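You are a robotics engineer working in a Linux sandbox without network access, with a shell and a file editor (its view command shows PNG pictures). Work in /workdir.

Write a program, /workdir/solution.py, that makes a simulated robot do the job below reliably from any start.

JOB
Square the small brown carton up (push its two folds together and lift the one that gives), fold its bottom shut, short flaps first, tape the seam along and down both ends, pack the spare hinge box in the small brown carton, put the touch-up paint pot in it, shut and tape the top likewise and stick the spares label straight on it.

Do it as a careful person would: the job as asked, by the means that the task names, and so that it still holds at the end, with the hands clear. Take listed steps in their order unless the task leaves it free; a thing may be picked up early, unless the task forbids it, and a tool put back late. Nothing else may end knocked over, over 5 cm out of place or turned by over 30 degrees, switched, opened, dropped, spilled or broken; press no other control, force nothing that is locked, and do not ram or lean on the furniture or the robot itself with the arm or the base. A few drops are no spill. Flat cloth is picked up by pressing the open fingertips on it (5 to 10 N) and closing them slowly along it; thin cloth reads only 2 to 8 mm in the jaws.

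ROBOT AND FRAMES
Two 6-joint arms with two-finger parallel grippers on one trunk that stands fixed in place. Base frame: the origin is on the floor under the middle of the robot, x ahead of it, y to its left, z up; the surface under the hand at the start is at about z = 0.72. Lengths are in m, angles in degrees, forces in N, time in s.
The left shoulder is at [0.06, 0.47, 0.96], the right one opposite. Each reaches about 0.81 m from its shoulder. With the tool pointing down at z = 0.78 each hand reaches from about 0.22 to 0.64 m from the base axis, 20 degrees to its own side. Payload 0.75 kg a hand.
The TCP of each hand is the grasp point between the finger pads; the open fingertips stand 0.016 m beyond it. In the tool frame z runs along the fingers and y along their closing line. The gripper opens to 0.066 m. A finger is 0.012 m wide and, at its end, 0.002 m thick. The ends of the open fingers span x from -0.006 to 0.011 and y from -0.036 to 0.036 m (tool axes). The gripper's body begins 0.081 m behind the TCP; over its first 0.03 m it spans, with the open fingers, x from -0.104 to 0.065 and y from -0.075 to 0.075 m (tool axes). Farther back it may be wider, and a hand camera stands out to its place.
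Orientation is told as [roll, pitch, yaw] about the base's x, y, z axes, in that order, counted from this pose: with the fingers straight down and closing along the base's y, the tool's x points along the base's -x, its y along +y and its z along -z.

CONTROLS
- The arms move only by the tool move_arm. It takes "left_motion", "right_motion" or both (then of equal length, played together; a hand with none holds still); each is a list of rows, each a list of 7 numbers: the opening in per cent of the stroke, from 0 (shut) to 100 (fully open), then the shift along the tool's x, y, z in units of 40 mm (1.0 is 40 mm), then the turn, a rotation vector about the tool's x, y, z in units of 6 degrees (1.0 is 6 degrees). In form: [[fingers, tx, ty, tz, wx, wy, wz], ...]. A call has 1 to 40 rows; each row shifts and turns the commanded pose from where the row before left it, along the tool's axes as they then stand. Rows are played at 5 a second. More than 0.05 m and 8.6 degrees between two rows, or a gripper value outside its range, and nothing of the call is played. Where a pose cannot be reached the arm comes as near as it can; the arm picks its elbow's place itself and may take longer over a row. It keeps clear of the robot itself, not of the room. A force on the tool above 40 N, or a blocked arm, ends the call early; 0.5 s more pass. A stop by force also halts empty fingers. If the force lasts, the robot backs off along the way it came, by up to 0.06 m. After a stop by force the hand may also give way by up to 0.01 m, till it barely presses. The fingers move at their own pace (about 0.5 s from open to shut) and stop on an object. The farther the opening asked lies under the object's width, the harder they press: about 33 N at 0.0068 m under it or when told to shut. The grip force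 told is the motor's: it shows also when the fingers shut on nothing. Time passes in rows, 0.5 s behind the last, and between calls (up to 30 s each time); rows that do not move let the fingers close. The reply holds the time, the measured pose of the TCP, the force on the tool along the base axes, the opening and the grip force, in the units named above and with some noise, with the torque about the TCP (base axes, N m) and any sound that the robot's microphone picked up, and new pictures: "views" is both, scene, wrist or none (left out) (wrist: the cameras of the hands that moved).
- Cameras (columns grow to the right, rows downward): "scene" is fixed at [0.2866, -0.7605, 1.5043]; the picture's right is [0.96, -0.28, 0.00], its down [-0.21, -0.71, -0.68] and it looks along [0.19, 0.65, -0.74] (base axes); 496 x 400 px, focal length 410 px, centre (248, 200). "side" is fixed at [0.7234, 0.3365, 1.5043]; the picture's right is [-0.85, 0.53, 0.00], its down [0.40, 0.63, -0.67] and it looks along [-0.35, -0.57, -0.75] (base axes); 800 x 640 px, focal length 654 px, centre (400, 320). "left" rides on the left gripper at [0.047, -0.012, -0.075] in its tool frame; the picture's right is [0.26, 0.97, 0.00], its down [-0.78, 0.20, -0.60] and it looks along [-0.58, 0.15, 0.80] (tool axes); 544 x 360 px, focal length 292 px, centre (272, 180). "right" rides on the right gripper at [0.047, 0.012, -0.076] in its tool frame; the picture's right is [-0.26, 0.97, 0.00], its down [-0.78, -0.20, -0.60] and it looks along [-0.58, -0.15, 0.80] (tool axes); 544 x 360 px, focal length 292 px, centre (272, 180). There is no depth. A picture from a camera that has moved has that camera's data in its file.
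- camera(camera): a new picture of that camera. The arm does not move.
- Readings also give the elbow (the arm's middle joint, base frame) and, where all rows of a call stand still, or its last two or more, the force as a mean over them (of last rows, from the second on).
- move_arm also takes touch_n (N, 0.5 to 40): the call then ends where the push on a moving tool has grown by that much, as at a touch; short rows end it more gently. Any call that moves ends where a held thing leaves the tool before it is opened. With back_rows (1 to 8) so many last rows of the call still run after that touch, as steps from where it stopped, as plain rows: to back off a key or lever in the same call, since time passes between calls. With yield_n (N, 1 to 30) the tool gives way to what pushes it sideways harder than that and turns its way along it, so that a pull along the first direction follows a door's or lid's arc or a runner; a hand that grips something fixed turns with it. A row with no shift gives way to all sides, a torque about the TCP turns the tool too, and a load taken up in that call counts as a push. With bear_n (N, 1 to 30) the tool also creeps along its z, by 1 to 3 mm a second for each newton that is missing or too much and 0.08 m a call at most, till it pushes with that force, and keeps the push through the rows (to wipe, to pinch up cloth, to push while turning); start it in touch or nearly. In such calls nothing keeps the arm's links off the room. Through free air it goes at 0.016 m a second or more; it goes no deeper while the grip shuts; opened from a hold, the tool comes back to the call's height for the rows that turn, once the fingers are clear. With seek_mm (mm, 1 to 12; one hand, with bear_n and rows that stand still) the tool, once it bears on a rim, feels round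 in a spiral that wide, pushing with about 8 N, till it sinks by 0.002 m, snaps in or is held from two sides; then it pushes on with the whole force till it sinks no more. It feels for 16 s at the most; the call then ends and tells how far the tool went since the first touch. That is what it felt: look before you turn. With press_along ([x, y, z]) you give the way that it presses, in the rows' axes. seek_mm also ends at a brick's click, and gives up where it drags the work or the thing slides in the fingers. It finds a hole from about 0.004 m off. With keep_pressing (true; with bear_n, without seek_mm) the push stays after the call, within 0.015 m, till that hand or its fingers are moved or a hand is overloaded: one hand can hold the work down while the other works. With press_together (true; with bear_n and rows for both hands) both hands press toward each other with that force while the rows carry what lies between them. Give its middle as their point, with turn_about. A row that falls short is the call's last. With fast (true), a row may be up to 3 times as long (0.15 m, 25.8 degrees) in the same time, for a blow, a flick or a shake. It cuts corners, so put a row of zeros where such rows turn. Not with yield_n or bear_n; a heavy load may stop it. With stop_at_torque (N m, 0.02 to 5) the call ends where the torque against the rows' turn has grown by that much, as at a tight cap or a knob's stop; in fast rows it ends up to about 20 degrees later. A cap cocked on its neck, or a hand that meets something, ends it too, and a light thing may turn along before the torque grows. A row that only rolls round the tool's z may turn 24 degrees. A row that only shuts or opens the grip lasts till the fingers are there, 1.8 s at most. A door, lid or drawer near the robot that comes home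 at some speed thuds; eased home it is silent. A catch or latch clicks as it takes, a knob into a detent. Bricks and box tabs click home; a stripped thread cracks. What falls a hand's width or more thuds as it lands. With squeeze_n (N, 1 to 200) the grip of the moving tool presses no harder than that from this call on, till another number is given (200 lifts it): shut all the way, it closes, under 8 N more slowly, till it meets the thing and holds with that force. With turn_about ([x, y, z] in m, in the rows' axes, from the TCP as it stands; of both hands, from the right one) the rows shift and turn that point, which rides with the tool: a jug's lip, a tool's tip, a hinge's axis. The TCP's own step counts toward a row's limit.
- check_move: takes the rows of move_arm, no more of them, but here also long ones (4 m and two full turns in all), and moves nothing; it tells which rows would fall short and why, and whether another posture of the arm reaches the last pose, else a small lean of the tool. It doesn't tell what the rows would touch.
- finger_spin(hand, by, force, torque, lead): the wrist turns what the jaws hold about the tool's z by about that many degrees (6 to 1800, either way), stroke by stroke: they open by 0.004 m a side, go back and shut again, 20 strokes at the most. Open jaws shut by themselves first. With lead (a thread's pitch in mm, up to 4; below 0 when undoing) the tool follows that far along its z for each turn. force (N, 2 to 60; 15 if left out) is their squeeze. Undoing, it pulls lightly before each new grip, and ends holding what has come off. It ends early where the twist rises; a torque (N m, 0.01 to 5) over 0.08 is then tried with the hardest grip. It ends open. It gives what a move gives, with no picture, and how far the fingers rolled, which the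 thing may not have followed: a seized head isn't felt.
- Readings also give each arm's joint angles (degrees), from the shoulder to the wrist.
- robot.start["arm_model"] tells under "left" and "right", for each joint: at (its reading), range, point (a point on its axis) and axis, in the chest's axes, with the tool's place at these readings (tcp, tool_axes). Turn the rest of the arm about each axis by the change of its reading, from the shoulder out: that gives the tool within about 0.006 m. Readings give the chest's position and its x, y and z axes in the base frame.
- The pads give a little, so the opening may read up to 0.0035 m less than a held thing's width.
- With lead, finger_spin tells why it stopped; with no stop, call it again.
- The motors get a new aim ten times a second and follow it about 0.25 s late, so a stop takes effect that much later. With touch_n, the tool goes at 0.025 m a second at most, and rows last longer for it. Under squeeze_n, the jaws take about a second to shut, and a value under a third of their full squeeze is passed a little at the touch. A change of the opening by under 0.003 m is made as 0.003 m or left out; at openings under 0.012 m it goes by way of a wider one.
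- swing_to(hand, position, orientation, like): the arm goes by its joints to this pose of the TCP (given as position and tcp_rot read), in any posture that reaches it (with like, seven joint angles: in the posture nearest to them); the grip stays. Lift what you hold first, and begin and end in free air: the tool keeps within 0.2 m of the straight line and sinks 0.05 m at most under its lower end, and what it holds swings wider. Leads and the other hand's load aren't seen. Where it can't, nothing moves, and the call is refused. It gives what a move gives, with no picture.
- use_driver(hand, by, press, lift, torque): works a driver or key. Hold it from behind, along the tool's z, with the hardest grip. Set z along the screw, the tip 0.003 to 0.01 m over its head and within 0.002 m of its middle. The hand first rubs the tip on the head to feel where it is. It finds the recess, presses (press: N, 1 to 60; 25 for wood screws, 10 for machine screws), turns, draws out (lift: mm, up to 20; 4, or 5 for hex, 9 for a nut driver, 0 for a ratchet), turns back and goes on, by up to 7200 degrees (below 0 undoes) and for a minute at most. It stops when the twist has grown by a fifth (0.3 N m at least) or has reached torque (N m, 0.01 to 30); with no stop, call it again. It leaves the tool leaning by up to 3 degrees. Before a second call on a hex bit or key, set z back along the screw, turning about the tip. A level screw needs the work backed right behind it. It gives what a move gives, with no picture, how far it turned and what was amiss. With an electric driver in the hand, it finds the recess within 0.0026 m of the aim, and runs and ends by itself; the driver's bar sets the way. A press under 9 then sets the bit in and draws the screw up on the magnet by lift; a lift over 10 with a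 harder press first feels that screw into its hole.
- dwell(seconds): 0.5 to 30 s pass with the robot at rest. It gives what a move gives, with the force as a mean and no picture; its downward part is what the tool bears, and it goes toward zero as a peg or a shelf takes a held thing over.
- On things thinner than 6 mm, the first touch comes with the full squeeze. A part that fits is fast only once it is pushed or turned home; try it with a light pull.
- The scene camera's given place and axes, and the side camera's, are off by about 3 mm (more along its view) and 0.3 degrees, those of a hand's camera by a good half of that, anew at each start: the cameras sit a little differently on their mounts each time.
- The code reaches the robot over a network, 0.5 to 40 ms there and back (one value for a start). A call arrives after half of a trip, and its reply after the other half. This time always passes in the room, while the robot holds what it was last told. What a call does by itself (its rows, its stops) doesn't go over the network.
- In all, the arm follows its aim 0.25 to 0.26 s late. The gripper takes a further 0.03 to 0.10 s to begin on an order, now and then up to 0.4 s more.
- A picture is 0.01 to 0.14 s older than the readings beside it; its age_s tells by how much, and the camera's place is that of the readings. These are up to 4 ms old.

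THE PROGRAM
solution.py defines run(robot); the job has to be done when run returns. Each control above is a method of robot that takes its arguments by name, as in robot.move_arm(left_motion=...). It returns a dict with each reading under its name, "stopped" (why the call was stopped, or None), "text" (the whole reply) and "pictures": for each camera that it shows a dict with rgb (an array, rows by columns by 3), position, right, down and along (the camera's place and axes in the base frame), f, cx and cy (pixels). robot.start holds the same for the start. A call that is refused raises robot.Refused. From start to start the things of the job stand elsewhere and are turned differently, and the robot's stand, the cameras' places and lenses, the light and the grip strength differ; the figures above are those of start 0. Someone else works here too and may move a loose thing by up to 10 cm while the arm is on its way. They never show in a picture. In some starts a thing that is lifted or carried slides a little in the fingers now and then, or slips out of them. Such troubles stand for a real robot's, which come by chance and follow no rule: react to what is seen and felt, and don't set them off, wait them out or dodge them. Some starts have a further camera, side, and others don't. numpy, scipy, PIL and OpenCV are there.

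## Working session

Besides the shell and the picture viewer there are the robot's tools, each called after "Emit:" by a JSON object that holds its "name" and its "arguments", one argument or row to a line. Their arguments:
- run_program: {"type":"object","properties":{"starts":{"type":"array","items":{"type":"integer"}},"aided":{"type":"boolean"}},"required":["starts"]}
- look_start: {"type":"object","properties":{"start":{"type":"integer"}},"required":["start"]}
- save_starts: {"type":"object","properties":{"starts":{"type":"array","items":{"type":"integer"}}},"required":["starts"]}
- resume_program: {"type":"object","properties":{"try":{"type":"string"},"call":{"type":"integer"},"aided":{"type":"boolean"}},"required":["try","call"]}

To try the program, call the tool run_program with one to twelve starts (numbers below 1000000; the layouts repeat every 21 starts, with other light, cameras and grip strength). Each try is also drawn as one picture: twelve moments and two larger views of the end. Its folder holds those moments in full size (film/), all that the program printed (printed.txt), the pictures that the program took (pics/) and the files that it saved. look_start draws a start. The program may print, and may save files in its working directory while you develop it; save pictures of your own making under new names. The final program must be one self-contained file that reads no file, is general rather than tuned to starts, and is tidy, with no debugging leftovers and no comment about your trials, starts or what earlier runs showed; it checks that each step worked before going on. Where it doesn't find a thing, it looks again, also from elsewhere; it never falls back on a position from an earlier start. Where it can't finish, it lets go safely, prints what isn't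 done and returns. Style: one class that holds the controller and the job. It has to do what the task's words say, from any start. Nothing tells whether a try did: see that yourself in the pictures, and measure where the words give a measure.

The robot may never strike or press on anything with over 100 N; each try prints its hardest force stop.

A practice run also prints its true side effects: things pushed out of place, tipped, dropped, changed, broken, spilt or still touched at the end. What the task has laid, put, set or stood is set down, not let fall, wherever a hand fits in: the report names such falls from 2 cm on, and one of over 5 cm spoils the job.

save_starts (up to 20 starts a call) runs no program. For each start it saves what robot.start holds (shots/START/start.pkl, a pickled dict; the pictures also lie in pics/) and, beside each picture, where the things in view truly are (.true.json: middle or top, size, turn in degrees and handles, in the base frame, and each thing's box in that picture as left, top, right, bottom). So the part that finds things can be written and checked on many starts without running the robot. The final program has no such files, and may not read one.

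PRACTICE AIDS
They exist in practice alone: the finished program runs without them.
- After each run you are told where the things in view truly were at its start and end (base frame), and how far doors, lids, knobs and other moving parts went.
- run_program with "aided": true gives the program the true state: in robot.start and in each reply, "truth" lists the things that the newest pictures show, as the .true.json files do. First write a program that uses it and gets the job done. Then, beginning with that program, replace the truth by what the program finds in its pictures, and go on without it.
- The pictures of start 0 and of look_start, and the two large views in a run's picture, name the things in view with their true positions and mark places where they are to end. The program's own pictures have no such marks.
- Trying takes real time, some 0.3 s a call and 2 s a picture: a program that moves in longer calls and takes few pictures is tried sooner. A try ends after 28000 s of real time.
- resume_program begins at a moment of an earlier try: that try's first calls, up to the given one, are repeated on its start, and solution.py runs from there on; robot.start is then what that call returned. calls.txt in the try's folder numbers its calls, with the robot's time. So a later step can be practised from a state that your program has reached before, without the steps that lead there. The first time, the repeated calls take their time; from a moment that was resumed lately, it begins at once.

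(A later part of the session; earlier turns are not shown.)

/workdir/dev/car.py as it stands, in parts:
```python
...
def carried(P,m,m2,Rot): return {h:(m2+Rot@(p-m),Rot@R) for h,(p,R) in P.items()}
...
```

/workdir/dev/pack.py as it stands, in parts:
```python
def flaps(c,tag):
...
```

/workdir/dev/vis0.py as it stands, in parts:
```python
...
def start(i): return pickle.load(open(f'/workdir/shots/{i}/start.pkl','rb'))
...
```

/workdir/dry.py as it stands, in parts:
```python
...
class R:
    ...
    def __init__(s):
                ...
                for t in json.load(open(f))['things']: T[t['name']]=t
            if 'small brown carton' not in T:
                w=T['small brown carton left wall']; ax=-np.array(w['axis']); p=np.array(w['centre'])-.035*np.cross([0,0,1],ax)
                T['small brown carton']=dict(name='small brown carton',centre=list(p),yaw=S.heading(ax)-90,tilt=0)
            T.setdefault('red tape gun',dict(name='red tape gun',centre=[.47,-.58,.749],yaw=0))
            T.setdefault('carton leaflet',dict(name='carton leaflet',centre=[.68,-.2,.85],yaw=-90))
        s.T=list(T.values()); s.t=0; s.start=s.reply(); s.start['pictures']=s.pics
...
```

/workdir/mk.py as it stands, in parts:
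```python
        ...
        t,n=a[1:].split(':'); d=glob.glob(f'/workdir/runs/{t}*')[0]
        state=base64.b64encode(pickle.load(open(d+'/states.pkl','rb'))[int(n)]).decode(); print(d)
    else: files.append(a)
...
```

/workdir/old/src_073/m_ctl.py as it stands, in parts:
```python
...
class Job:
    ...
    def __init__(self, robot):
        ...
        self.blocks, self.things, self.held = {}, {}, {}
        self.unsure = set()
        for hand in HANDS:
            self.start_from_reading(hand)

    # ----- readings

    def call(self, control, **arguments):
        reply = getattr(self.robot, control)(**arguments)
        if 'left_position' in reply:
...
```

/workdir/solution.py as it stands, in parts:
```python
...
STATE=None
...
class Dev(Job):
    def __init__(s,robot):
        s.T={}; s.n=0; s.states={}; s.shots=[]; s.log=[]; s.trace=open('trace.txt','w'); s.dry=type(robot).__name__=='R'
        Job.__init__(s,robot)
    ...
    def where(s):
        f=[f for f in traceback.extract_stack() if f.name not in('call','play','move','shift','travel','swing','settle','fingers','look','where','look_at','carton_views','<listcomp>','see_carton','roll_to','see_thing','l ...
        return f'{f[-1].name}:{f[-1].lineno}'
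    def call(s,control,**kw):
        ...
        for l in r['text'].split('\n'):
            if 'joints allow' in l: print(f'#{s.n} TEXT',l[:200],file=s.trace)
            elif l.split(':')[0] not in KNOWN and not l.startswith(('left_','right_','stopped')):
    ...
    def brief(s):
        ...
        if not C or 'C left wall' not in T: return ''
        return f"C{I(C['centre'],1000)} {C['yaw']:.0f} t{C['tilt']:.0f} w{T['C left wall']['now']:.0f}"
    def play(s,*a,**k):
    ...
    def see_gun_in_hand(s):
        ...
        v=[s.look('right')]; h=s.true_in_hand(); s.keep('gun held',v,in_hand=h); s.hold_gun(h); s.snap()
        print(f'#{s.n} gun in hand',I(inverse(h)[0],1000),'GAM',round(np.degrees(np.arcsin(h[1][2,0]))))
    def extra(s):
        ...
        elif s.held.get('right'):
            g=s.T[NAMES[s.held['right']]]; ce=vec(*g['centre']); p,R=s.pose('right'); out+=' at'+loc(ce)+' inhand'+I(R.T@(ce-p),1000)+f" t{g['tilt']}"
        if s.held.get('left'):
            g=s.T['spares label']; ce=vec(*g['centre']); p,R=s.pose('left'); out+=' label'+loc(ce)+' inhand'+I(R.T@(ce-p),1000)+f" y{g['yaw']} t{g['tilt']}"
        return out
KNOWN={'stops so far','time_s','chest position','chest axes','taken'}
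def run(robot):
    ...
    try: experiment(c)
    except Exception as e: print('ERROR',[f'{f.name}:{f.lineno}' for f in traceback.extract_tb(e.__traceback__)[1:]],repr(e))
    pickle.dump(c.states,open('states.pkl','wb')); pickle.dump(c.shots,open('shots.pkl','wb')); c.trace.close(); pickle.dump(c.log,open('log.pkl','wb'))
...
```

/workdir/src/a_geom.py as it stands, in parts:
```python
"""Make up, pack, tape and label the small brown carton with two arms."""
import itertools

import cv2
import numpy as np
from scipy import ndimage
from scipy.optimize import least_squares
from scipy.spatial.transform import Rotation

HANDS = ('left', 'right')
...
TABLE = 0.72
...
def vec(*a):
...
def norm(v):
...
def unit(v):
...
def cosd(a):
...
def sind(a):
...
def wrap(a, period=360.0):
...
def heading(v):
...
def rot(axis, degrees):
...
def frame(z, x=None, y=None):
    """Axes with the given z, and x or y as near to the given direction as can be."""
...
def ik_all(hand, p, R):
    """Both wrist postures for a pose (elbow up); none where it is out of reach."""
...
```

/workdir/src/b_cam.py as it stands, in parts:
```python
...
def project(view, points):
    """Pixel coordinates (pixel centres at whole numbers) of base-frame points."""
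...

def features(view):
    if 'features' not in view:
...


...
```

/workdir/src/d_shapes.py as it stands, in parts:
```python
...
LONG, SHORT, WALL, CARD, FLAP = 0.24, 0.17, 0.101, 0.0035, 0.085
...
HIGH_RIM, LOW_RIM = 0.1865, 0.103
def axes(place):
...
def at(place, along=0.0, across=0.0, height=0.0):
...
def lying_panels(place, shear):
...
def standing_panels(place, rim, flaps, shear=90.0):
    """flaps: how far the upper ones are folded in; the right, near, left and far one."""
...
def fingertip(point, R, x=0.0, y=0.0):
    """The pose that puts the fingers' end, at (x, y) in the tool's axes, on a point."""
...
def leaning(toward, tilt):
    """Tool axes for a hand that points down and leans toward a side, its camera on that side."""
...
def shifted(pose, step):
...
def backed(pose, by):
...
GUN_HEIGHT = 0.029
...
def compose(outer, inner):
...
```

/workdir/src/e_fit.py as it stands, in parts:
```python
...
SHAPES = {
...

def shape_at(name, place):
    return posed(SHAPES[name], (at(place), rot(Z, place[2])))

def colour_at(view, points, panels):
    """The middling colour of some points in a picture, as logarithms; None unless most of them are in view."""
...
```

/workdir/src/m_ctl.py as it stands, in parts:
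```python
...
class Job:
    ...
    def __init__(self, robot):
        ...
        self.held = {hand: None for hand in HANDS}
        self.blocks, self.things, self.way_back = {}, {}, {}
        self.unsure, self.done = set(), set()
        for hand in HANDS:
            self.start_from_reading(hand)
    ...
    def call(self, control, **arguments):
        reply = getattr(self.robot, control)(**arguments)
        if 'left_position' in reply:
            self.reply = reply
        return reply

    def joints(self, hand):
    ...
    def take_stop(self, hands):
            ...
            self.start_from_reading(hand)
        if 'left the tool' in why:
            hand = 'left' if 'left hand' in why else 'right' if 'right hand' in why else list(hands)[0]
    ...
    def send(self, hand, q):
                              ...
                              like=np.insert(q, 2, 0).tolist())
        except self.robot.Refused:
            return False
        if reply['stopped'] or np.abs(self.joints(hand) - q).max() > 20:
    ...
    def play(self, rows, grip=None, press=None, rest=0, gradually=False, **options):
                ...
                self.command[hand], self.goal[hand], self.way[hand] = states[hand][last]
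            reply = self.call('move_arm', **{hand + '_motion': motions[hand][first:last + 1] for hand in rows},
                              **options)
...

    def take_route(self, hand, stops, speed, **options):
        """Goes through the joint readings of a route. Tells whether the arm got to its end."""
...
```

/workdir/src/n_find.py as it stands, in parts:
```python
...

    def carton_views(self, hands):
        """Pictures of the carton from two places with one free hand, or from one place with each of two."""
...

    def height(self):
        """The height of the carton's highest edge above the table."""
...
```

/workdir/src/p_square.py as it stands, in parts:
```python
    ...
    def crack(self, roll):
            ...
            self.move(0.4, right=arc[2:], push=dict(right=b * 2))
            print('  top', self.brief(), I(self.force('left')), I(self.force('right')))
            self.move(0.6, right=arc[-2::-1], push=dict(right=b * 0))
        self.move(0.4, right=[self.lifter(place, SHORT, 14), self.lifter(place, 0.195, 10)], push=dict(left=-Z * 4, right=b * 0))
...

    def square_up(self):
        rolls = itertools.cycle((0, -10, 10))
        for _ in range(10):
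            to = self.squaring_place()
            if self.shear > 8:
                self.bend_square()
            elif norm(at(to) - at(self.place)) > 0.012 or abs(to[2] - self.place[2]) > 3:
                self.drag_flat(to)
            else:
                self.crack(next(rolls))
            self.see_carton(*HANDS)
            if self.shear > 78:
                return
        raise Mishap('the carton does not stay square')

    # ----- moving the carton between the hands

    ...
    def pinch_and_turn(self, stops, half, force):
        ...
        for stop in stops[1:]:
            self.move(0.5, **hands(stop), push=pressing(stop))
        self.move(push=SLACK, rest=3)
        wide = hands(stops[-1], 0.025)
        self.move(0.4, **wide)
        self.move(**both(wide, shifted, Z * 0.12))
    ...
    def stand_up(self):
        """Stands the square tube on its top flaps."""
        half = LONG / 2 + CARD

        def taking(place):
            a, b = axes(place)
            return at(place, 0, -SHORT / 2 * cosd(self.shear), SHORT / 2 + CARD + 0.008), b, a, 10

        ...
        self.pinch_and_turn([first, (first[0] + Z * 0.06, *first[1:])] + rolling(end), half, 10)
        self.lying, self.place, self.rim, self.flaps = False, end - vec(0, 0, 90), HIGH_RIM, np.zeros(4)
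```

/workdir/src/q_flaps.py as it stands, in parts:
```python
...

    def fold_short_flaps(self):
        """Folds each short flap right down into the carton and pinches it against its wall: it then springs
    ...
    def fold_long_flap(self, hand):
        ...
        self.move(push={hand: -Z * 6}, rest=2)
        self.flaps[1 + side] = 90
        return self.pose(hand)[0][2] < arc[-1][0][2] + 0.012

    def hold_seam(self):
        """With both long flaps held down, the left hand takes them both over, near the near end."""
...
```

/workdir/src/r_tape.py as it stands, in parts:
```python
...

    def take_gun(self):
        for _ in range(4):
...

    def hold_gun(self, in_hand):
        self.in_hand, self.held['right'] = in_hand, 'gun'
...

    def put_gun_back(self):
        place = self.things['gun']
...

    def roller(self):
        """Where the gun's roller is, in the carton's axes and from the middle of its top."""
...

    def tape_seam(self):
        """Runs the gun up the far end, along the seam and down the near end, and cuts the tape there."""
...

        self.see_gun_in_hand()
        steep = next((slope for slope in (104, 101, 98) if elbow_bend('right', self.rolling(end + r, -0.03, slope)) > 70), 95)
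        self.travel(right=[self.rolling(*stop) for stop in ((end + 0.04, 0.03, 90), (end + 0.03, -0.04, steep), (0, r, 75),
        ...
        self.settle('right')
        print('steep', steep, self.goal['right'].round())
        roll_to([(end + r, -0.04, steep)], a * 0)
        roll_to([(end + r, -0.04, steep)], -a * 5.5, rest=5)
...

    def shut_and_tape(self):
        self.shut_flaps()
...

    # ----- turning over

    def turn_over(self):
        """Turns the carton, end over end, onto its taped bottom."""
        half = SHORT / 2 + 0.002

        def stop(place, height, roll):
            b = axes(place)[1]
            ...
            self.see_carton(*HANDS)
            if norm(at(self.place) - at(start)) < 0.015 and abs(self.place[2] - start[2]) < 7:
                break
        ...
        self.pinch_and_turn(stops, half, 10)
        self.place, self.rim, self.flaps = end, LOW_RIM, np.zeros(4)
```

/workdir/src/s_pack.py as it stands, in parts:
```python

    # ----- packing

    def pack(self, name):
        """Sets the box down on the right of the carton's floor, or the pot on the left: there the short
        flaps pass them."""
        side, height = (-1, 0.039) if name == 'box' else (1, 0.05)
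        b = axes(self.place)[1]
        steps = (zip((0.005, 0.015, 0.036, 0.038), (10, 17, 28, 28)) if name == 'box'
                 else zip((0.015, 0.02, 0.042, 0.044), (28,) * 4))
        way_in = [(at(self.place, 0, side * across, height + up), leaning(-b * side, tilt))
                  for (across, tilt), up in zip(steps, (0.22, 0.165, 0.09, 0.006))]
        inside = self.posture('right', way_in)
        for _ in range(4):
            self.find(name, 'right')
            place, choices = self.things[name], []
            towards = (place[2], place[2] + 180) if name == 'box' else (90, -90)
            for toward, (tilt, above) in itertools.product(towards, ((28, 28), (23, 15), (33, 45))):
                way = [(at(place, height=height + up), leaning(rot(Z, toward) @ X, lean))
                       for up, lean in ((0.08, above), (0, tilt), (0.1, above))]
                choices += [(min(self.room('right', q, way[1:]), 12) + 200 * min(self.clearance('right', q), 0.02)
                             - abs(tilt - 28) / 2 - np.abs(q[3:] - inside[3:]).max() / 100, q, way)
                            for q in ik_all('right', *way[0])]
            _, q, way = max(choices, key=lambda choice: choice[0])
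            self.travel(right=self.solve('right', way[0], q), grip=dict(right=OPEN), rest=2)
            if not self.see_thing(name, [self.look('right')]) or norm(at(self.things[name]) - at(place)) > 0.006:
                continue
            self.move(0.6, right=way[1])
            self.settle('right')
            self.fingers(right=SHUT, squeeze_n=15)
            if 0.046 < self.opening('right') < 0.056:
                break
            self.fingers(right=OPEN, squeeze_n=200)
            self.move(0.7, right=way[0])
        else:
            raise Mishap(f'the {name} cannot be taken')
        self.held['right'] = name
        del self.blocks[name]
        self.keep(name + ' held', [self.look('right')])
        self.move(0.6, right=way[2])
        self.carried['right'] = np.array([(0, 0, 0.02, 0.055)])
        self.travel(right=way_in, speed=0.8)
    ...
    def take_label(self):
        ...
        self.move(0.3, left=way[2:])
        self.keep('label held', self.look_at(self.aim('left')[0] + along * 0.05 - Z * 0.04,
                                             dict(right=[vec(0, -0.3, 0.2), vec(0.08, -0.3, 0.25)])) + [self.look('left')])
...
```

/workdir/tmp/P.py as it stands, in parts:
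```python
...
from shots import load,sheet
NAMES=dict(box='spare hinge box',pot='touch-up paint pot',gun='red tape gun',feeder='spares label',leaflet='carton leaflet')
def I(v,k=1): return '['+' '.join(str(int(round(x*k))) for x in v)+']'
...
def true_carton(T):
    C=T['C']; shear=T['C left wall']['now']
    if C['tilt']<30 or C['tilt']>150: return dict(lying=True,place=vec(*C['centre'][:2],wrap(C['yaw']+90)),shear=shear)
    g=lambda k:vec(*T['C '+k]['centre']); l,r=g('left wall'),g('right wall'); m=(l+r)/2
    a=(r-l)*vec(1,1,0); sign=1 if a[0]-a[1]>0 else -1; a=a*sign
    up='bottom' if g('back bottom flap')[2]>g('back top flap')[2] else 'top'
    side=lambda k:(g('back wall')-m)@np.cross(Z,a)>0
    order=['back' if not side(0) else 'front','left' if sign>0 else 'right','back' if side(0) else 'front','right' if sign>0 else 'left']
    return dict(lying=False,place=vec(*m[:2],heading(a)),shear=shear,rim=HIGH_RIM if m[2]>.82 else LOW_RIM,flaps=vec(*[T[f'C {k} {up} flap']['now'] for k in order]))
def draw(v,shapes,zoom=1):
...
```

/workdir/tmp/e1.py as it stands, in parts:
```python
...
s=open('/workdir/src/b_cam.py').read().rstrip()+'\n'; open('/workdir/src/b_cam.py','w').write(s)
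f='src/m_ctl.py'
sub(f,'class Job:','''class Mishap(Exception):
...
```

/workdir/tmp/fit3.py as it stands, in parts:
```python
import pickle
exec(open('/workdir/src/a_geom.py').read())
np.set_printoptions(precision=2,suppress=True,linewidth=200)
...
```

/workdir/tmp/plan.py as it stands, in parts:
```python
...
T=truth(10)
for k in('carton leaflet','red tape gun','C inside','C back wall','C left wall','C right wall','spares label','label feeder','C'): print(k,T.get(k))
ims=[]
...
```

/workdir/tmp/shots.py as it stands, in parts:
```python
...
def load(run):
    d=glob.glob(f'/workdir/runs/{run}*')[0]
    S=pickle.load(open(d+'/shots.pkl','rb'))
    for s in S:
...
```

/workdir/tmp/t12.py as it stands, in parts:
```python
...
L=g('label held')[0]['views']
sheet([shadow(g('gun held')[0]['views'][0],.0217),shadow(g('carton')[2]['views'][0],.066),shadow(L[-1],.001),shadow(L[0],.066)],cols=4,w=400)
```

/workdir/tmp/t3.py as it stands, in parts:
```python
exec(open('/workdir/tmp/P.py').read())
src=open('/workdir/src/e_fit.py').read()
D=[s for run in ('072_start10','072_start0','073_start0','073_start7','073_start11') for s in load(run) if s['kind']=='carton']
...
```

View /workdir/tmp/m.png

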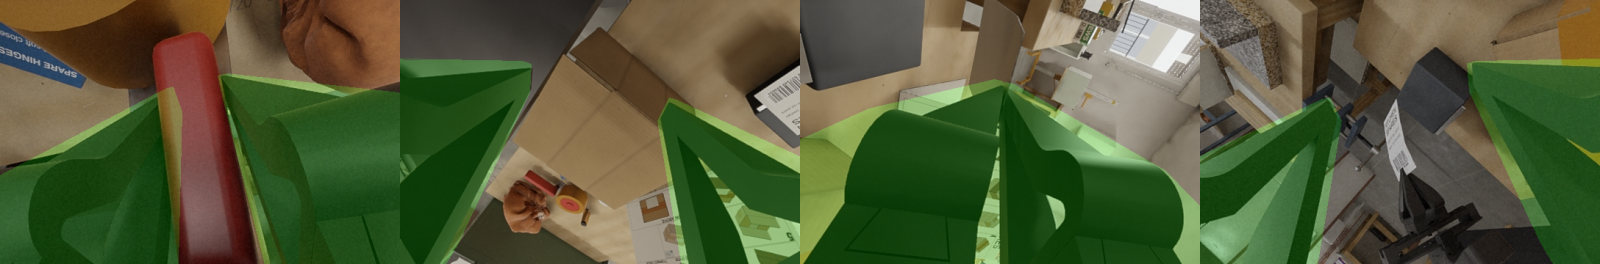

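```bash
cd /workdir && cat > tmp/e2.py <<'E'
import sys; sys.path.insert(0,'/workdir/tmp')
from ed import sub,cut
sub('src/a_geom.py','import itertools\n','import itertools\nfrom contextlib import suppress\n')
sub('src/a_geom.py','from scipy import ndimage\nfrom scipy.optimize import least_squares\n','')
f='src/m_ctl.py'
sub(f,"""        reply = getattr(self.robot, control)(**arguments)
""","""        try:
            reply = getattr(self.robot, control)(**arguments)
        except self.robot.Refused as why:
            raise Mishap(why) from why
""")
sub(f,"        except self.robot.Refused:\n            return False","        except Mishap:\n            return False")
sub(f,"""        self.blocks, self.things, self.way_back = {}, {}, {}
        self.unsure, self.done = set(), set()
""","""        self.unsure = set()
        # The things: their places, their bulk, and the poses that set them down where they were taken from.
        self.things, self.blocks, self.way_back = {}, {}, {}
        self.gun_home, self.in_hand, self.flip = None, inverse(GUN_GRASP), 1
        # The carton: flaps holds the folds of its upper ones; the right, near, left and far one.
        self.lying, self.place, self.shear, self.rim, self.flaps = True, np.zeros(3), 2.0, HIGH_RIM, np.zeros(4)
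        self.views, self.doubts = [], []
""")
f='src/e_fit.py'
sub(f,"def shape_at(","""HANDLE = sheet_of((-0.1505, -0.028, 0.0165), X * 0.123, Y * 0.02)
LABEL = sheet_of((-0.057, -0.038, 0), X * 0.114, Y * 0.076)
# How far a thing may be turned: at first, and between two looks; and in what steps that is tried.
TURNED = {'box': (90, 90, 15), 'pot': (0, 0, 1), 'gun': (180, 48, 8), 'feeder': (180, 48, 12), 'leaflet': (48, 0, 4)}
ALL_OVER, MOVED = ((0.56, -0.26), (0.3, 0.54)), (0.132, 0.132)
ORANGE, WHITE = vec(1, 0, -1), vec(0, 0, 1)


def shape_at(""")
cut(f,'def colour_at',None,'''def red_only(view):
    """A picture that shows just the largest red patch of another, white on black."""
    red, green, blue = np.moveaxis(np.log(cv2.GaussianBlur(view['rgb'].astype(np.float32), (0, 0), 1.2) + 12), 2, 0)
    mask = cv2.morphologyEx(np.uint8(red - green - np.abs(green - blue) > 0.38), cv2.MORPH_OPEN, np.ones((9, 9)))
    patches = cv2.connectedComponents(mask)[1]
    mask = patches == 1 + np.bincount(patches.ravel(), minlength=2)[1:].argmax()
    return dict(view, rgb=np.dstack([np.uint8(mask) * 60] * 3), free=np.ones_like(view['free']))


def colour_at(view, points, panels):
    """The middling colour of some points in a picture, as logarithms; not a number unless most are in view."""
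    pixels = np.round(project(view, points)).astype(int)
    seen = in_sight(view['p'], points, panels) & (pixels >= 0).all(1) & (pixels < view['free'].shape[::-1]).all(1)
    u, v = pixels[seen].T
    colours = view['rgb'][v, u][view['free'][v, u] > 0]
    return np.log(np.median(colours, axis=0) + 4) if len(colours) > 0.6 * len(points) else np.full(3, np.nan)


def stands_out(views, tint, pose, panels, size, inner, outer):
    """How much more of a tint a face has at inner than at outer, on both sides (y) of a pose whose z points out of it.
    size is that of the patches compared."""
    patch = np.array([(x, y, 0) for x in np.linspace(-size, size, 5) for y in (-size / 2, 0, size / 2)]) / 2
    gains = [0.0]
    for view in views:
        if pose[1][:, 2] @ unit(view['p'] - pose[0]) > 0.2:
            tints = np.array([tint @ colour_at(view, pose[0] + (patch + Y * y) @ pose[1].T, panels)
                              for y in (-inner, inner, -outer, outer)])
            gains.append(tints[:2].min() - np.fmin(*tints[2:]))
    return np.nanmax(gains)
''')
f='src/n_find.py'
cut(f,'    def carton_views','    def height','''    def look_around(self, hands):
        """Pictures of the whole table from high up."""
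        eyes = {hand: [vec(-0.17, side * 0.1, 0.42), vec(-0.03, side * 0.24, 0.38)]
                for hand, side in zip(HANDS, (1, -1)) if hand in hands}
        return [view for y in (0.1, -0.2, -0.5) for view in self.look_at(vec(0.47, y, TABLE), eyes)]

    def see_all(self):
        """Calibrates the arms and cameras, and finds the flat carton and the other things."""
        views = self.survey()
        self.calibrate(views)
        for more in range(3):
            views += self.look_around(HANDS) if more else []
            for name in set(SHAPES) - set(self.things):
                place = self.fit_thing(name, views, everywhere=True)
                if place is not None:
                    self.note(name, place)
            self.place, quality = fit(views, lambda place: carton_shape(lying_panels(place, self.shear)),
                                      (*ALL_OVER[0], 0), (*ALL_OVER[1], 48), (0.012, 0.012, 4))
            missing = sorted(set(SHAPES) - set(self.things) - {'leaflet'}) + ['carton'] * (quality < 0.13)
            if not missing:
                self.level(views)
                return
        raise Mishap('not to be seen: ' + ', '.join(missing))

    def level(self, views):
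        """Shifts the calibrated frame up or down until the flat carton lies on the table."""
        x = fit(views, lambda x: posed(carton_shape(lying_panels(x[:3], self.shear)), (Z * x[3], np.eye(3))),
                (*self.place, 0), (0.006, 0.006, 1, 0.008), (0.003, 0.003, 1, 0.002))[0]
        down = -Z * (x[3] - 0.0012) * 1000
        for hand in HANDS:
            self.error[hand][12:15] += down
        self.error['scene'][:3] += down @ next(view['R0'] for view in views if view['name'] == 'scene')
        self.place = x[:3]
        self.note_carton()

    def fit_thing(self, name, views, everywhere=False, clear=0.16):
        """Where a thing shows in some pictures, near where it was or anywhere on the table; or None."""
        first, later, step = TURNED[name]
        guess, spans = (((*ALL_OVER[0], -90), (*ALL_OVER[1], first)) if everywhere
                        else (self.things[name], (*MOVED, later)))
        place, quality = fit(views, lambda place: shape_at(name, place), guess, spans, (0.012, 0.012, step))
        return place if quality > clear else None

    def find(self, name, hand):
        """Looks for a thing from above where it was last seen, and failing that all over the table."""
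        target, side = at(self.things[name], height=0.03), 1 if hand == 'left' else -1
        views = self.look_at(target, {hand: [vec(-0.1, 0, 0.3), vec(-0.02, side * 0.16, 0.27)]})
        place = self.fit_thing(name, views)
        if place is None:
            place = self.fit_thing(name, views + self.look_around([hand]), everywhere=True)
        if place is None:
            raise Mishap(f'the {name} is not to be seen')
        self.note(name, place)
        return place

    def still_there(self, name, hand):
        """A last look before a grasp: tells whether the thing is where it was seen."""
        place = self.fit_thing(name, [self.look(hand)], clear=0.13)
        return place is not None and norm(at(place) - at(self.things[name])) < 0.012

    def fit_carton(self, views, spans):
        """The carton's place and shear within spans of its last place, and how well it shows there."""
        def shape(x):
            return carton_shape(lying_panels(x[:3], x[3]) if self.lying else standing_panels(x[:3], self.rim, self.flaps, x[3]))
        shear, span, step = (52, 50, 5) if self.lying else (90, 12, 6)
        return fit(views, shape, (*self.place, shear), (*spans, span), (0.012, 0.012, 4, step))

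    def see_carton(self, *hands, eyes=SIDE_EYES):
        """Looks at the carton with the free hands: its place, its shear and its flaps."""
        self.note_carton()
        target = at(self.place, 0, -0.06 * cosd(self.shear) if self.lying else 0, self.height() * 0.6)
        views = self.look_at(target, {hand: eyes[hand][:None if len(hands) < 2 else -1] for hand in hands})
        near, wide = self.fit_carton(views, (0.024, 0.024, 8)), self.fit_carton(views, (*MOVED, 24))
        x, quality = wide if wide[1] > 1.25 * near[1] else near
        if quality < 0.12:
            views += self.look_around(hands)
            x, quality = self.fit_carton(views, (0.24, 0.3, 48 if self.lying else 88))
            if quality < 0.1:
                raise Mishap('the carton is not to be seen')
        self.place, self.shear, self.views = x[:3], x[3], views
        for k in range(0 if self.lying else 4):
            if self.flaps[k] < 85 or k % 2 and self.flaps[::2].max() < 20:
                fold, quality = flap_fold(views, self.place, self.rim, self.flaps, self.shear, k)
                if quality > 0.2:
                    self.flaps[k] = fold
        self.note_carton()
        for name in {'box', 'pot', 'gun'} & set(self.blocks):
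            place = self.fit_thing(name, views, clear=0.22)
            if place is not None and norm(at(place) - at(self.things[name])) > 0.02:
                self.note(name, place)

''')
sub('src/m_ctl.py',"PARK = ","""# Where the hands' cameras look at the carton from. The last place serves a hand that looks alone.
SIDE_EYES = {'left': [vec(-0.1, 0.26, 0.34), vec(0.13, 0.3, 0.27)],
             'right': [vec(-0.1, -0.26, 0.34), vec(0.13, -0.24, 0.3)]}
END_EYES = {'left': [vec(-0.1, 0.26, 0.34), vec(-0.22, 0.16, 0.3), None],
            'right': [vec(-0.1, -0.26, 0.34), vec(0.22, -0.2, 0.3), None]}
PARK = """)
f='src/p_square.py'
cut(f,'    def square_up','    # ----- moving the carton','''    def square_up(self):
        rolls = itertools.cycle((0, -10, 10))
        for _ in range(10):
            if self.shear > 78:
                return
            to = self.squaring_place()
            if self.shear > 8:
                self.bend_square()
            elif not self.is_at(to, 0.012, 3):
                self.drag_flat(to)
            else:
                self.crack(next(rolls))
            self.see_carton(*HANDS)
        raise Mishap('the carton does not stay square')

''')
sub(f,"            print('  top', self.brief(), I(self.force('left')), I(self.force('right')))\n","")
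sub('src/n_find.py',"    def height(self):",'''    def is_at(self, place, distance, turn):
        return norm(at(self.place) - at(place)) < distance and abs(self.place[2] - place[2]) < turn

    def height(self):''')
sub(f,"""            self.move(0.5, **hands(stop), push=pressing(stop))
""","""            self.move(0.5, **hands(stop), push=pressing(stop))
            if self.span() < 2 * half - 0.035:
                raise Mishap('the carton is not between the hands')
""")
sub(f,'''        """Stands the square tube on its top flaps."""
        half = LONG / 2 + CARD
''','''        """Stands the square tube on its top flaps."""
        if not self.lying:
            return
        self.square_up()
        half = LONG / 2 + CARD
''')
sub(f,"end - vec(0, 0, 90), HIGH_RIM, np.zeros(4)\n","end - vec(0, 0, 90), HIGH_RIM, np.zeros(4)\n        self.see_carton(*HANDS)\n")
f='src/q_flaps.py'
cut(f,'    def hold_seam',None,'''    def on_seam(self):
        """The left hand's pose that holds both long flaps down, near the near end."""
        toward = rot(Z, -45) @ -axes(self.place)[0]
        return fingertip(at(self.place, -0.07, 0, self.rim + 0.003), leaning(toward, 40), x=0.005)

    def fold_long_flaps(self):
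        """Folds the right long flap and then the left one; the left hand ends holding both down."""
        if self.flaps[2] < 20 and not self.grip_flaps(['left'], 0.02):
            raise Mishap('the left flap cannot be held')
        self.fold_long_flap('right')
        if self.flaps[2] < 20:
            self.let_go('left')
        self.see_carton('left')
        self.fold_long_flap('left')
        b, hold = axes(self.place)[1], self.on_seam()
        self.move(0.7, left=[self.folding(1, 70), self.folding(1, 40), shifted(self.folding(1, 30), Z * 0.04 + b * 0.02)],
                  push=dict(left=b * 0))
        self.move(0.8, left=shifted(hold, Z * 0.08 + b * 0.02), grip=dict(left=OPEN))
        self.move(0.5, left=[shifted(hold, Z * 0.04 + b * 0.01), hold], push=dict(left=-Z * 5), rest=2)
        self.move(0.6, right=[self.folding(-1, 70), shifted(self.folding(-1, 70), (Z - b) * 0.06)], push=dict(right=b * 0))
        self.see_carton('right')

    def shut_flaps(self):
        """Folds the upper flaps, the short ones first. The left hand ends holding them down."""
        to = self.working_place()
        for _ in range(4):
            if self.flaps[::2].max() < 20 and not self.is_at(to, 0.02, 6):
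                self.turn_by_flaps(to)
            elif not self.is_at(to, 0.035, 9):
                self.slide(to, 90, SHORT / 2 + 0.002, self.rim - 0.06)
            else:
                break
            self.see_carton(*HANDS)
        else:
            raise Mishap('the carton cannot be brought to its place')
        for _ in range(2):
            if self.flaps[1::2].min() < 82:
                self.fold_short_flaps()
                self.see_carton(*HANDS)
        self.flaps[1::2] = np.maximum(self.flaps[1::2], 90)
        if self.flaps[::2].min() < 85:
            self.fold_long_flaps()
        else:
            hold = self.on_seam()
            self.travel(left=[shifted(hold, Z * 0.06), hold], grip=dict(left=OPEN))
            self.move(0.5, left=hold, push=dict(left=-Z * 5), rest=2)
''')
sub(f,"""        self.flaps[1 + side] = 90
        return self.pose(hand)[0][2] < arc[-1][0][2] + 0.012
""","""        if self.pose(hand)[0][2] > arc[-1][0][2] + 0.012:
            self.flaps[1::2] = 60
            raise Mishap(f'the {hand} flap does not shut over the short ones')
        self.flaps[1 + side] = 90
""")
f='src/r_tape.py'
cut(f,'    def take_gun','    def hold_gun','''    def grasp_gun(self):
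        """Takes the gun by its handle and hoists it."""
        place = self.find('gun', 'right')
        lying = at(place, height=GUN_HEIGHT), rot(Z, place[2])
        grasp, self.in_hand = compose(lying, GUN_GRASP), inverse(GUN_GRASP)
        hoist = self.hoisting(place)
        self.travel(right=[shifted(grasp, Z * 0.07), grasp] + hoist, grip=dict(right=80), rest=2)
        if not self.still_there('gun', 'right'):
            raise Mishap('the gun has been moved')
        if self.gun_home is None or norm(at(place) - at(self.gun_home)) > 0.045:
            self.gun_home = place
        self.move(0.6, right=grasp)
        self.settle('right')
        self.fingers(right=SHUT, squeeze_n=200)
        if not 0.016 < self.opening('right') < 0.028:
            raise Mishap('the fingers have missed the gun')
        self.hold_gun(compose(inverse(self.pose('right')), lying))
        self.move(0.6, right=hoist)
        self.see_gun_in_hand()

    def take_gun(self):
        """Takes the gun while the left hand keeps the flaps down."""
        for _ in range(4):
            try:
                return self.grasp_gun()
            except Mishap as why:
                if self.held['right']:
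                    raise
                print(f'Taking the gun again: {why}.')
                self.stay(left=-Z * 5)
                self.back_off('right')
        raise Mishap('the gun cannot be taken')

    def see_gun_in_hand(self):
        """Finds from its red handle how far the gun has turned and slid between the fingers."""
        def in_hand(x):
            return compose((vec(x[0], x[3], x[1]), rot(Y, x[2])), inverse(GUN_GRASP))

        view, tool = red_only(self.look('right')), self.pose('right')
        x, quality = fit([view], lambda x: posed(HANDLE, compose(tool, in_hand(x))), (0, 0, -6, 0), (0.018, 0.018, 16, 0.004),
                         (0.002, 0.002, 2, 0.002), plane=tool[1].T[::2])
        if quality < 0.15:
            raise Mishap('the gun is not to be seen in the fingers')
        self.hold_gun(in_hand(x))

''')
cut(f,'    def put_gun_back','    def roller','''    def put_back(self, hand):
        """Sets what a hand holds down where it was taken from."""
        name = self.held[hand]
        if name == 'gun':
            way = self.hoisting(self.gun_home)[::-1]
            self.way_back[name], self.things[name] = way + [shifted(way[-1], -Z * 0.012)], self.gun_home
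        way = self.way_back[name]
        self.travel(**{hand: way}, speed=0.8)
        self.move(0.5, **{hand: way[:-1]})
        self.release(hand)
        self.move(0.2, **{hand: way[-1]}, rest=2)
        self.fingers(**{hand: 80 if name == 'gun' else OPEN})
        self.shift(hand, Z * 0.07, 0.6)

''')
sub(f,"        self.see_gun_in_hand()\n        steep","        steep")
sub(f,"        print('steep', steep, self.goal['right'].round())\n","")
cut(f,'    def shut_and_tape','    # ----- turning over','''    def taped_at(self, along):
        """Whether the last pictures show tape on both sides of the seam: on the top or, beyond it, on an end wall."""
        (a, b), side = axes(self.place), np.sign(along)
        pose = ((at(self.place, along, 0, self.rim + 0.003), frame(Z, y=b)) if abs(along) < LONG / 2
                else (at(self.place, side * (LONG / 2 + CARD), 0, self.rim - 0.022), frame(a * side, y=b)))
        panels = standing_panels(self.place, self.rim, np.full(4, 90))
        return stands_out(self.views, ORANGE, pose, panels, 0.008, 0.007, 0.055) > 0.5

    def shut_and_tape(self):
        """Shuts the upper end and tapes it; once more where some of the tape does not show."""
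        for _ in range(2):
            self.shut_flaps()
            self.take_gun()
            self.tape_seam()
            self.put_back('right')
            self.see_carton(*HANDS, eyes=END_EYES)
            on_top = [self.taped_at(along) for along in (-0.1, -0.05, 0, 0.05, 0.1)]
            if not any(on_top):
                raise Mishap('no tape is on the seam')
            if all(on_top) and self.taped_at(-LONG) and self.taped_at(LONG):
                return
        self.doubts.append(f'the tape on the {"bottom" if self.rim == HIGH_RIM else "top"} does not show all along')

''')
sub(f,'''        """Turns the carton, end over end, onto its taped bottom."""
''','''        """Turns the carton, end over end, onto its taped bottom."""
        if self.rim == LOW_RIM:
            return
''')
sub(f,"if norm(at(self.place) - at(start)) < 0.015 and abs(self.place[2] - start[2]) < 7:","if self.is_at(start, 0.015, 7):")
sub(f,"end, LOW_RIM, np.zeros(4)\n","end, LOW_RIM, np.zeros(4)\n        self.see_carton(*HANDS)\n")
open('/workdir/src/s_pack.py','w').write('''
    # ----- packing

    def pick_up(self, name, height, like):
        """Takes the box or the pot with the right hand, in a posture near to like."""
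        place, choices = self.find(name, 'right'), []
        towards = (place[2], place[2] + 180) if name == 'box' else (90, -90)
        for toward, (tilt, above) in itertools.product(towards, ((28, 28), (23, 15), (33, 45))):
            grasp, over = ((at(place, height=height + up), leaning(rot(Z, toward) @ X, lean))
                           for up, lean in ((0, tilt), (0.1, above)))
            way = [backed(shifted((grasp[0], over[1]), Z * 0.02), 0.08), grasp, over]
            choices += [(min(self.room('right', q, way[1:]), 12) + 200 * min(self.clearance('right', q), 0.02)
                         - abs(tilt - 28) / 2 - np.abs(q[3:] - like[3:]).max() / 100, q, way)
                        for q in ik_all('right', *way[0])]
        if not choices:
            raise Mishap(f'the {name} is out of reach')
        _, q, way = max(choices, key=lambda choice: choice[0])
        self.travel(right=self.solve('right', way[0], q), grip=dict(right=OPEN), rest=2)
        if not self.still_there(name, 'right'):
            raise Mishap(f'the {name} has been moved')
        self.move(0.6, right=way[1])
        self.settle('right')
        self.fingers(right=SHUT, squeeze_n=15)
        if not 0.046 < self.opening('right') < 0.056:
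            raise Mishap(f'the fingers have missed the {name}')
        self.held['right'], self.way_back[name] = name, way[:0:-1]
        del self.blocks[name]
        self.move(0.6, right=way[2])

    def pack(self, name):
        """Sets the box down on the right of the carton's floor, or the pot on the left: there the short
        flaps pass them."""
        side, height = (-1, 0.039) if name == 'box' else (1, 0.05)
        steps = (list(zip((0.005, 0.015, 0.036, 0.038), (10, 17, 28, 28))) if name == 'box'
                 else list(zip((0.015, 0.02, 0.042, 0.044), (28,) * 4)))

        def way_in():
            return [(at(self.place, 0, side * across, height + up), leaning(-axes(self.place)[1] * side, tilt))
                    for (across, tilt), up in zip(steps, (0.22, 0.165, 0.09, 0.006))]

        if name in self.things and not self.held['right']:
            self.pick_up(name, height, self.posture('right', way_in()))
        if self.held['right']:
            self.carried['right'] = np.array([(0, 0, 0.02, 0.055)])
            self.travel(right=way_in(), speed=0.8)
            self.settle('right')
            if self.opening('right') < 0.04:
                raise Mishap(f'the {self.release("right")} has slipped out of the fingers')
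            self.things.pop(name, None)
            self.move(0.4, right=way_in()[1:])
            self.release('right')
            self.fingers(right=OPEN, squeeze_n=200)
            self.move(0.6, right=way_in()[2::-1])
            self.see_carton(*HANDS)

    # ----- the label

    def nipping(self, point, along, tilt):
        """The left fingers, one above the other, on the end of a label that runs off along a direction."""
        return fingertip(point, frame(along * cosd(tilt) - Z * sind(tilt), x=np.cross(Z, along) * self.flip))

    def take_label(self):
        """Peels the label off its feeder by the end that stands out."""
        place, choices = self.find('feeder', 'left'), []
        along, end = axes(place)[1], at(place, 0, -0.044, 0.078)
        for self.flip in (1, -1):
            way = [self.nipping(end + along * ahead + Z * up, along, 28) for ahead, up in
                   ((-0.05, 0.005), (0, 0), (0.002, 0.02), (0.01, 0.045), (0.025, 0.075), (0.035, 0.1), (0.03, 0.13))]
            choices += [(min(self.room('left', q, way[1:]), 20) + 100 * min(self.clearance('left', q), 0.05), q, way, self.flip)
                        for q in ik_all('left', *way[0])]
        if not choices:
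            raise Mishap('the label is out of reach')
        _, q, way, self.flip = max(choices, key=lambda choice: choice[0])
        self.travel(left=self.solve('left', way[0], q), grip=dict(left=45))
        self.settle('left')
        self.move(0.3, left=way[1])
        self.settle('left')
        self.fingers(left=SHUT)
        self.held['left'], self.way_back['label'] = 'label', way[:0:-1]
        self.move(0.3, left=way[2:])
        top = at(place, 0, 0.015, 0.075), frame(Z, x=along)
        views = self.look_at(top[0] + Z * 0.04, dict(right=[vec(0, -0.3, 0.2), vec(0.08, -0.3, 0.25)]))
        if self.label_on_feeder(views, top):
            self.release('left')
            raise Mishap('the label is still on its feeder')

    def label_on_feeder(self, views, top):
        return stands_out(views, WHITE, top, shape_at('feeder', self.things['feeder'])[1], 0.012, 0.02, 0.047) > 0.7

    def label_pose(self, along=0.0, across=0.0, height=0.0):
        """A pose by the label's place, on the left long flap."""
        return at(self.place, along, 0.043 + across, self.rim + 0.0025 + height), rot(Z, self.place[2])

    def dab(self, along, across, height=0.0):
        toward = rot(Z, 25) @ -axes(self.place)[1]
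        return fingertip(self.label_pose(along, across, height)[0], leaning(toward, 35), x=0.005)

    def lay_label(self):
        """Lays the label down in line with the seam, and lets it go once the right hand has pressed it on."""
        def laying(along, height, tilt):
            return self.nipping(self.label_pose(along, 0, height)[0], axes(self.place)[0], tilt)

        arc = [laying(0.057 - 0.101 * cosd(rise), 0.101 * sind(rise) + 0.001, tilt)
               for rise, tilt in ((28, 15), (20, 16), (12, 20), (6, 26), (3.5, 29))]
        self.carried['left'] = np.array([(0, 0, 0.06, 0.045), (0, 0, 0.1, 0.04)])
        self.travel(left=[shifted(arc[0], Z * 0.04)] + arc, speed=0.7)
        self.settle('left')
        self.release('left')
        self.move(0.3, left=arc)
        self.travel(right=[self.dab(0.025, 0, 0.05), self.dab(0.025, 0), self.dab(-0.05, 0)], grip=dict(right=SHUT))
        self.move(0.4, right=self.dab(0.025, 0))
        self.move(push=dict(right=-Z * 6), rest=2)
        self.move(0.2, left=laying(-0.044, 0.01, 29), grip=dict(left=20), rest=2)
        self.move(0.2, left=laying(-0.075, 0.014, 29))
        self.move(0.5, left=laying(-0.1, 0.07, 29))
        self.withdraw('left')
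        self.move(0.4, right=self.dab(0.025, 0, 0.015), push=dict(right=Z * 0))

    def label_on_carton(self):
        pose = shifted(self.label_pose(), Z * 0.001)
        return stands_out(self.views, WHITE, pose, standing_panels(self.place, self.rim, self.flaps), 0.02, 0.012, 0.11) > 0.4

    def stick_label(self):
        """Sticks the label on the shut top, presses it down all over and checks that it is straight."""
        if self.label_on_carton():
            self.travel(right=[self.dab(0.025, 0, 0.05), self.dab(0.025, 0), self.dab(-0.05, 0)], grip=dict(right=SHUT))
        else:
            if not self.held['left']:
                self.take_label()
            self.see_carton('right')
            self.lay_label()
        for spot in ((0, 0), (-0.025, 0), (-0.047, -0.022), (-0.047, 0.022), (0.047, 0.022), (0.047, -0.022)):
            self.move(0.6, right=[self.dab(*spot, 0.015), self.dab(*spot, 0.002)])
            self.move(0.3, right=self.dab(*spot), push=dict(right=-Z * 5), rest=3)
            self.move(0.4, right=self.dab(*spot, 0.015), push=dict(right=Z * 0))
        self.shift('right', Z * 0.06)
        self.see_carton(*HANDS)
        if not self.label_on_carton():
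            raise Mishap('the label is not on the carton')
        turn = fit(self.views, lambda x: posed(LABEL, (self.label_pose(*x[:2])[0], rot(Z, self.place[2] + x[2]))),
                   (0, 0, 0), (0.03, 0.03, 24), (0.006, 0.006, 3), plane=axes(self.place))[0][2]
        if abs(turn) > 5:
            self.doubts.append(f'the label is {abs(turn):.0f} degrees askew')
''')
open('/workdir/src/t_job.py','w').write('''
    # ----- the job

    def back_off(self, hand):
        """Eases a hand off, opens it unless it carries something, and takes it clear."""
        with suppress(Mishap):
            self.stay(**{hand: np.zeros(3)})
            if not self.held[hand] and self.opening(hand) > 0.0012:
                self.fingers(**{hand: OPEN}, squeeze_n=200)
        for step in (Z * 0.04 if self.held[hand] else Z * 0.015 - self.aim(hand)[1][:, 2] * 0.04, Z * 0.07, Z * 0.07):
            if self.clearance(hand, self.goal[hand]) < 0.03:
                with suppress(Mishap):
                    self.shift(hand, step, 0.5)

    def recover(self):
        """After a mishap: takes the hands clear, puts the gun back and sees how the carton stands."""
        for hand in HANDS:
            self.back_off(hand)
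        if self.held['right'] == 'gun':
            self.put_back('right')
        free = [hand for hand in HANDS if not self.held[hand]]
        self.see_carton(*free)
        if self.flaps[::2].max() > 85 and not any(self.taped_at(along) for along in (-0.08, 0, 0.08)):
            self.flaps[::2] = np.minimum(self.flaps[::2], 45)
            self.see_carton(*free)

    def persist(self, step, *arguments):
        """Does a step, going on from what is seen after each mishap."""
        for _ in range(5):
            try:
                return step(*arguments)
            except Mishap as why:
                print(f'Going on after a mishap: {why}.')
                self.recover()
        return step(*arguments)

    def work(self):
        steps = [('squaring the carton up', self.square_up),
                 ('standing it bottom up', self.stand_up),
                 ('shutting and taping its bottom', self.shut_and_tape),
                 ('turning it over', self.turn_over),
                 ('packing the hinge box', self.pack, 'box'),
                 ('packing the paint pot', self.pack, 'pot'),
                 ('shutting and taping its top', self.shut_and_tape),
                 ('sticking the label on', self.stick_label)]
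        try:
            self.see_all()
            while steps:
                self.persist(*steps[0][1:])
                steps.pop(0)
        except Mishap as why:
            print(f'Giving up: {why}.')
        for hand in HANDS:
            self.back_off(hand)
        for hand in HANDS:
            with suppress(Mishap):
                if self.held[hand]:
                    self.put_back(hand)
                self.withdraw(hand)
        for step in steps:
            print(f'Not done: {step[0]}.')
        for doubt in self.doubts:
            print(f'In doubt: {doubt}.')
        if not steps:
            print('The carton is packed, taped and labelled.')


def run(robot):
    Job(robot).work()
''')
E
python3 tmp/e2.py && cat > dev/dev.py <<'E'


import pickle, base64, traceback, copy, time
np.set_printoptions(precision=3,suppress=True,linewidth=200)
NAMES=dict(box='spare hinge box',pot='touch-up paint pot',gun='red tape gun',feeder='spares label',leaflet='carton leaflet')
def I(v,k=1): return '['+' '.join(str(int(round(x*k))) for x in v)+']'
def PL(p): return I((p[0]*1000,p[1]*1000,*p[2:]))
QS=[]
_fit,_flap_fold,_stands_out=fit,flap_fold,stands_out
def fit(*a,**k):
    r=_fit(*a,**k); QS.append(r[1]); return r
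FF=[]
def flap_fold(*a):
    r=_flap_fold(*a); FF.append(f'{a[-1]}:{r[0]}/{r[1]*100:.0f}'); return r
SO=[]
def stands_out(*a):
    r=_stands_out(*a); SO.append(r); return r
class Dev(Job):
    def __init__(s,robot):
        s.T={}; s.n=0; s.states={}; s.shots=[]; s.trace=open('trace.txt','w'); s.dry=type(robot).__name__=='R'; s.stage=0
        Job.__init__(s,robot)
        if STATE: s.__dict__.update(pickle.loads(base64.b64decode(STATE)))
        s.truth(robot.start); s.aided=bool(robot.start.get('truth'))
    def note_(s,*a,loud=False):
        print(f'#{s.n}',*a,file=s.trace,flush=True)
        if loud: print(f'#{s.n}',*a)
    def truth(s,r):
        for t in r.get('truth') or []: s.T[t['name'].replace('small brown carton','C')]=t
    def snap(s): s.states[s.n]=pickle.dumps({k:v for k,v in s.__dict__.items() if k not in('robot','reply','states','views','shots','trace','dry','aided')})
    def where(s,n=1):
        f=[f for f in traceback.extract_stack() if f.name not in('call','play','move','shift','travel','swing','settle','fingers','look','where','look_at','<listcomp>','see_carton','roll_to','fit_thing','let_go','take_route','send')]
        return ' '.join(f'{g.name}:{g.lineno}' for g in f[-n:])
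    def call(s,control,**kw):
        r=Job.call(s,control,**kw); s.n+=1; s.truth(r)
        if r['stopped']: s.note_('STOP',s.where(),r['stopped'][:90],loud='fold_short' not in s.where() or 'left the tool' not in r['stopped'])
        for l in r['text'].split('\n'):
            if 'joints allow' in l: s.note_('TEXT',l[:200])
            elif l.split(':')[0] not in KNOWN and not l.startswith(('left_','right_','stopped')):
                s.note_('TEXT',s.where(),l[:140],loud='rip' not in l and 'snap' not in l)
        if control=='move_arm' and not s.dry:
            e=lambda h:h[0].upper()+I(s.pose(h)[0]-s.aim(h)[0],1000)+I(s.force(h)) if h+'_motion' in kw else ''
            s.note_(s.where(),s.brief(),*map(e,HANDS),s.extra())
        s.snap(); return r
    def roomiest(s,best,bulk,*a):
        p=Job.roomiest(s,best,bulk,*a); f=traceback.extract_stack()[-2]; s.note_('room',f.name,PL(p),I([s.gap([b]) for b in bulk(p)],1000)); return p
    def brief(s):
        T=s.T; C=T.get('C')
        if not C or 'C left wall' not in T: return ''
        return f"C{I(C['centre'],1000)} {C['yaw']:.0f} t{C['tilt']:.0f} w{T['C left wall']['now']:.0f}"
    def play(s,*a,**k):
        ok=Job.play(s,*a,**k); s.snap()
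        if s.dry:
            for h,qs in a[0].items():
                if len(qs) and min(q[2] for q in qs)<52 and 'survey' not in s.where(): print('WARN q3',h,round(min(q[2] for q in qs)),s.where())
        return ok
    def persist(s,step,*a):
        s.stage+=1; s.note_('STEP',step.__name__,*a,f"t={s.reply['time_s']:.0f}"); return Job.persist(s,step,*a)
    def recover(s):
        import sys
        s.note_('RECOVER',[f'{f.name}:{f.lineno}' for f in traceback.extract_tb(sys.exc_info()[2])[1:]],s.brief(),loud=True)
        if s.dry: raise RuntimeError('dry mishap')
        Job.recover(s)
    def keep(s,kind,views,**more):
        if s.dry: return
        V=[{k:(cv2.imencode('.png',v[k])[1] if k in('rgb','free') else v[k]) for k in v if k!='features' and k[0]!='edges'} for v in views]
        st={k:copy.deepcopy(s.__dict__.get(k)) for k in('place','shear','lying','rim','flaps','things','error')}
        s.shots.append(dict(kind=kind,n=s.n,views=V,T=copy.deepcopy(s.T),state=st,**more))
    def true_thing(s,name):
        t=s.T[NAMES[name]]; return vec(*t['centre'][:2],t['yaw'])
    def thing_err(s,name,place):
        if NAMES[name] not in s.T: return np.zeros(3)
        e=place-s.true_thing(name); e[2]=wrap(e[2],dict(box=180,pot=1).get(name,360)); return e
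    def true_carton(s):
        T=s.T; C=T['C']; shear=T['C left wall']['now']
        if C['tilt']<30 or C['tilt']>150: return dict(lying=True,place=vec(*C['centre'][:2],wrap(C['yaw']+90)),shear=shear)
        g=lambda k:vec(*T['C '+k]['centre']); l,r=g('left wall'),g('right wall'); m=(l+r)/2
        a=(r-l)*vec(1,1,0); sign=1 if a[0]-a[1]>0 else -1; a=a*sign
        up='bottom' if g('back bottom flap')[2]>g('back top flap')[2] else 'top'
        side=lambda k:(g('back wall')-m)@np.cross(Z,a)>0
        order=['back' if not side(0) else 'front','left' if sign>0 else 'right','back' if side(0) else 'front','right' if sign>0 else 'left']
        return dict(lying=False,place=vec(*m[:2],heading(a)),shear=shear,rim=HIGH_RIM if m[2]>.82 else LOW_RIM,flaps=vec(*[T[f'C {k} {up} flap']['now'] for k in order]))
    def calibrate(s,views):
        n=Job.calibrate(s,views); s.keep('survey',views); s.note_('cal',n,*[s.error[h][6:12].round(1) for h in HANDS]); return n
    def see_all(s):
        if s.dry:
            s.survey(); s.__dict__.update(s.true_carton()); s.note_carton()
            for n in NAMES:
                if NAMES[n] in s.T: s.note(n,s.true_thing(n))
            return
        Job.see_all(s); s.snap()
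        if s.aided: s.note_('all',PL(s.place-s.true_carton()['place']),*[n+PL(s.thing_err(n,p)) for n,p in sorted(s.things.items())],loud=True)
    def level(s,views):
        z=s.error['left'][14]; Job.level(s,views); s.note_('level',round(s.error['left'][14]-z,1),I(QS,100))
    def fit_carton(s,views,spans):
        if s.dry: return vec(*s.place,s.shear),1
        if spans[0]<.03 or spans[0]>.2: s.keep('carton',views)
        x,q=Job.fit_carton(s,views,spans); s.cq=s.__dict__.get('cq',[])[-2:]+[q]; return x,q
    def see_carton(s,*hands,**k):
        guess=s.place; s.cq=[]; FF.clear(); Job.see_carton(s,*hands,**k); s.snap()
        if s.dry: return
        out=['see',s.where(),PL(s.place),round(s.shear),'off',PL(s.place-guess),'q',I(s.cq,100),*FF]; loud=False
        if s.aided:
            t=s.true_carton(); e=s.place-t['place']; out+=['err',PL(e),round(t['shear']),I(t.get('flaps',[]))]
            loud=norm(e[:2])>.012 or abs(e[2])>3 or (s.lying and abs(s.shear-t['shear'])>4) or len(s.cq)>2 or norm((s.place-guess)[:2])>.03
            if not s.lying and not t['lying'] and np.abs(np.minimum(s.flaps,90)-np.minimum(t['flaps'],90)).max()>10: loud=True
        s.note_(*out,loud=loud)
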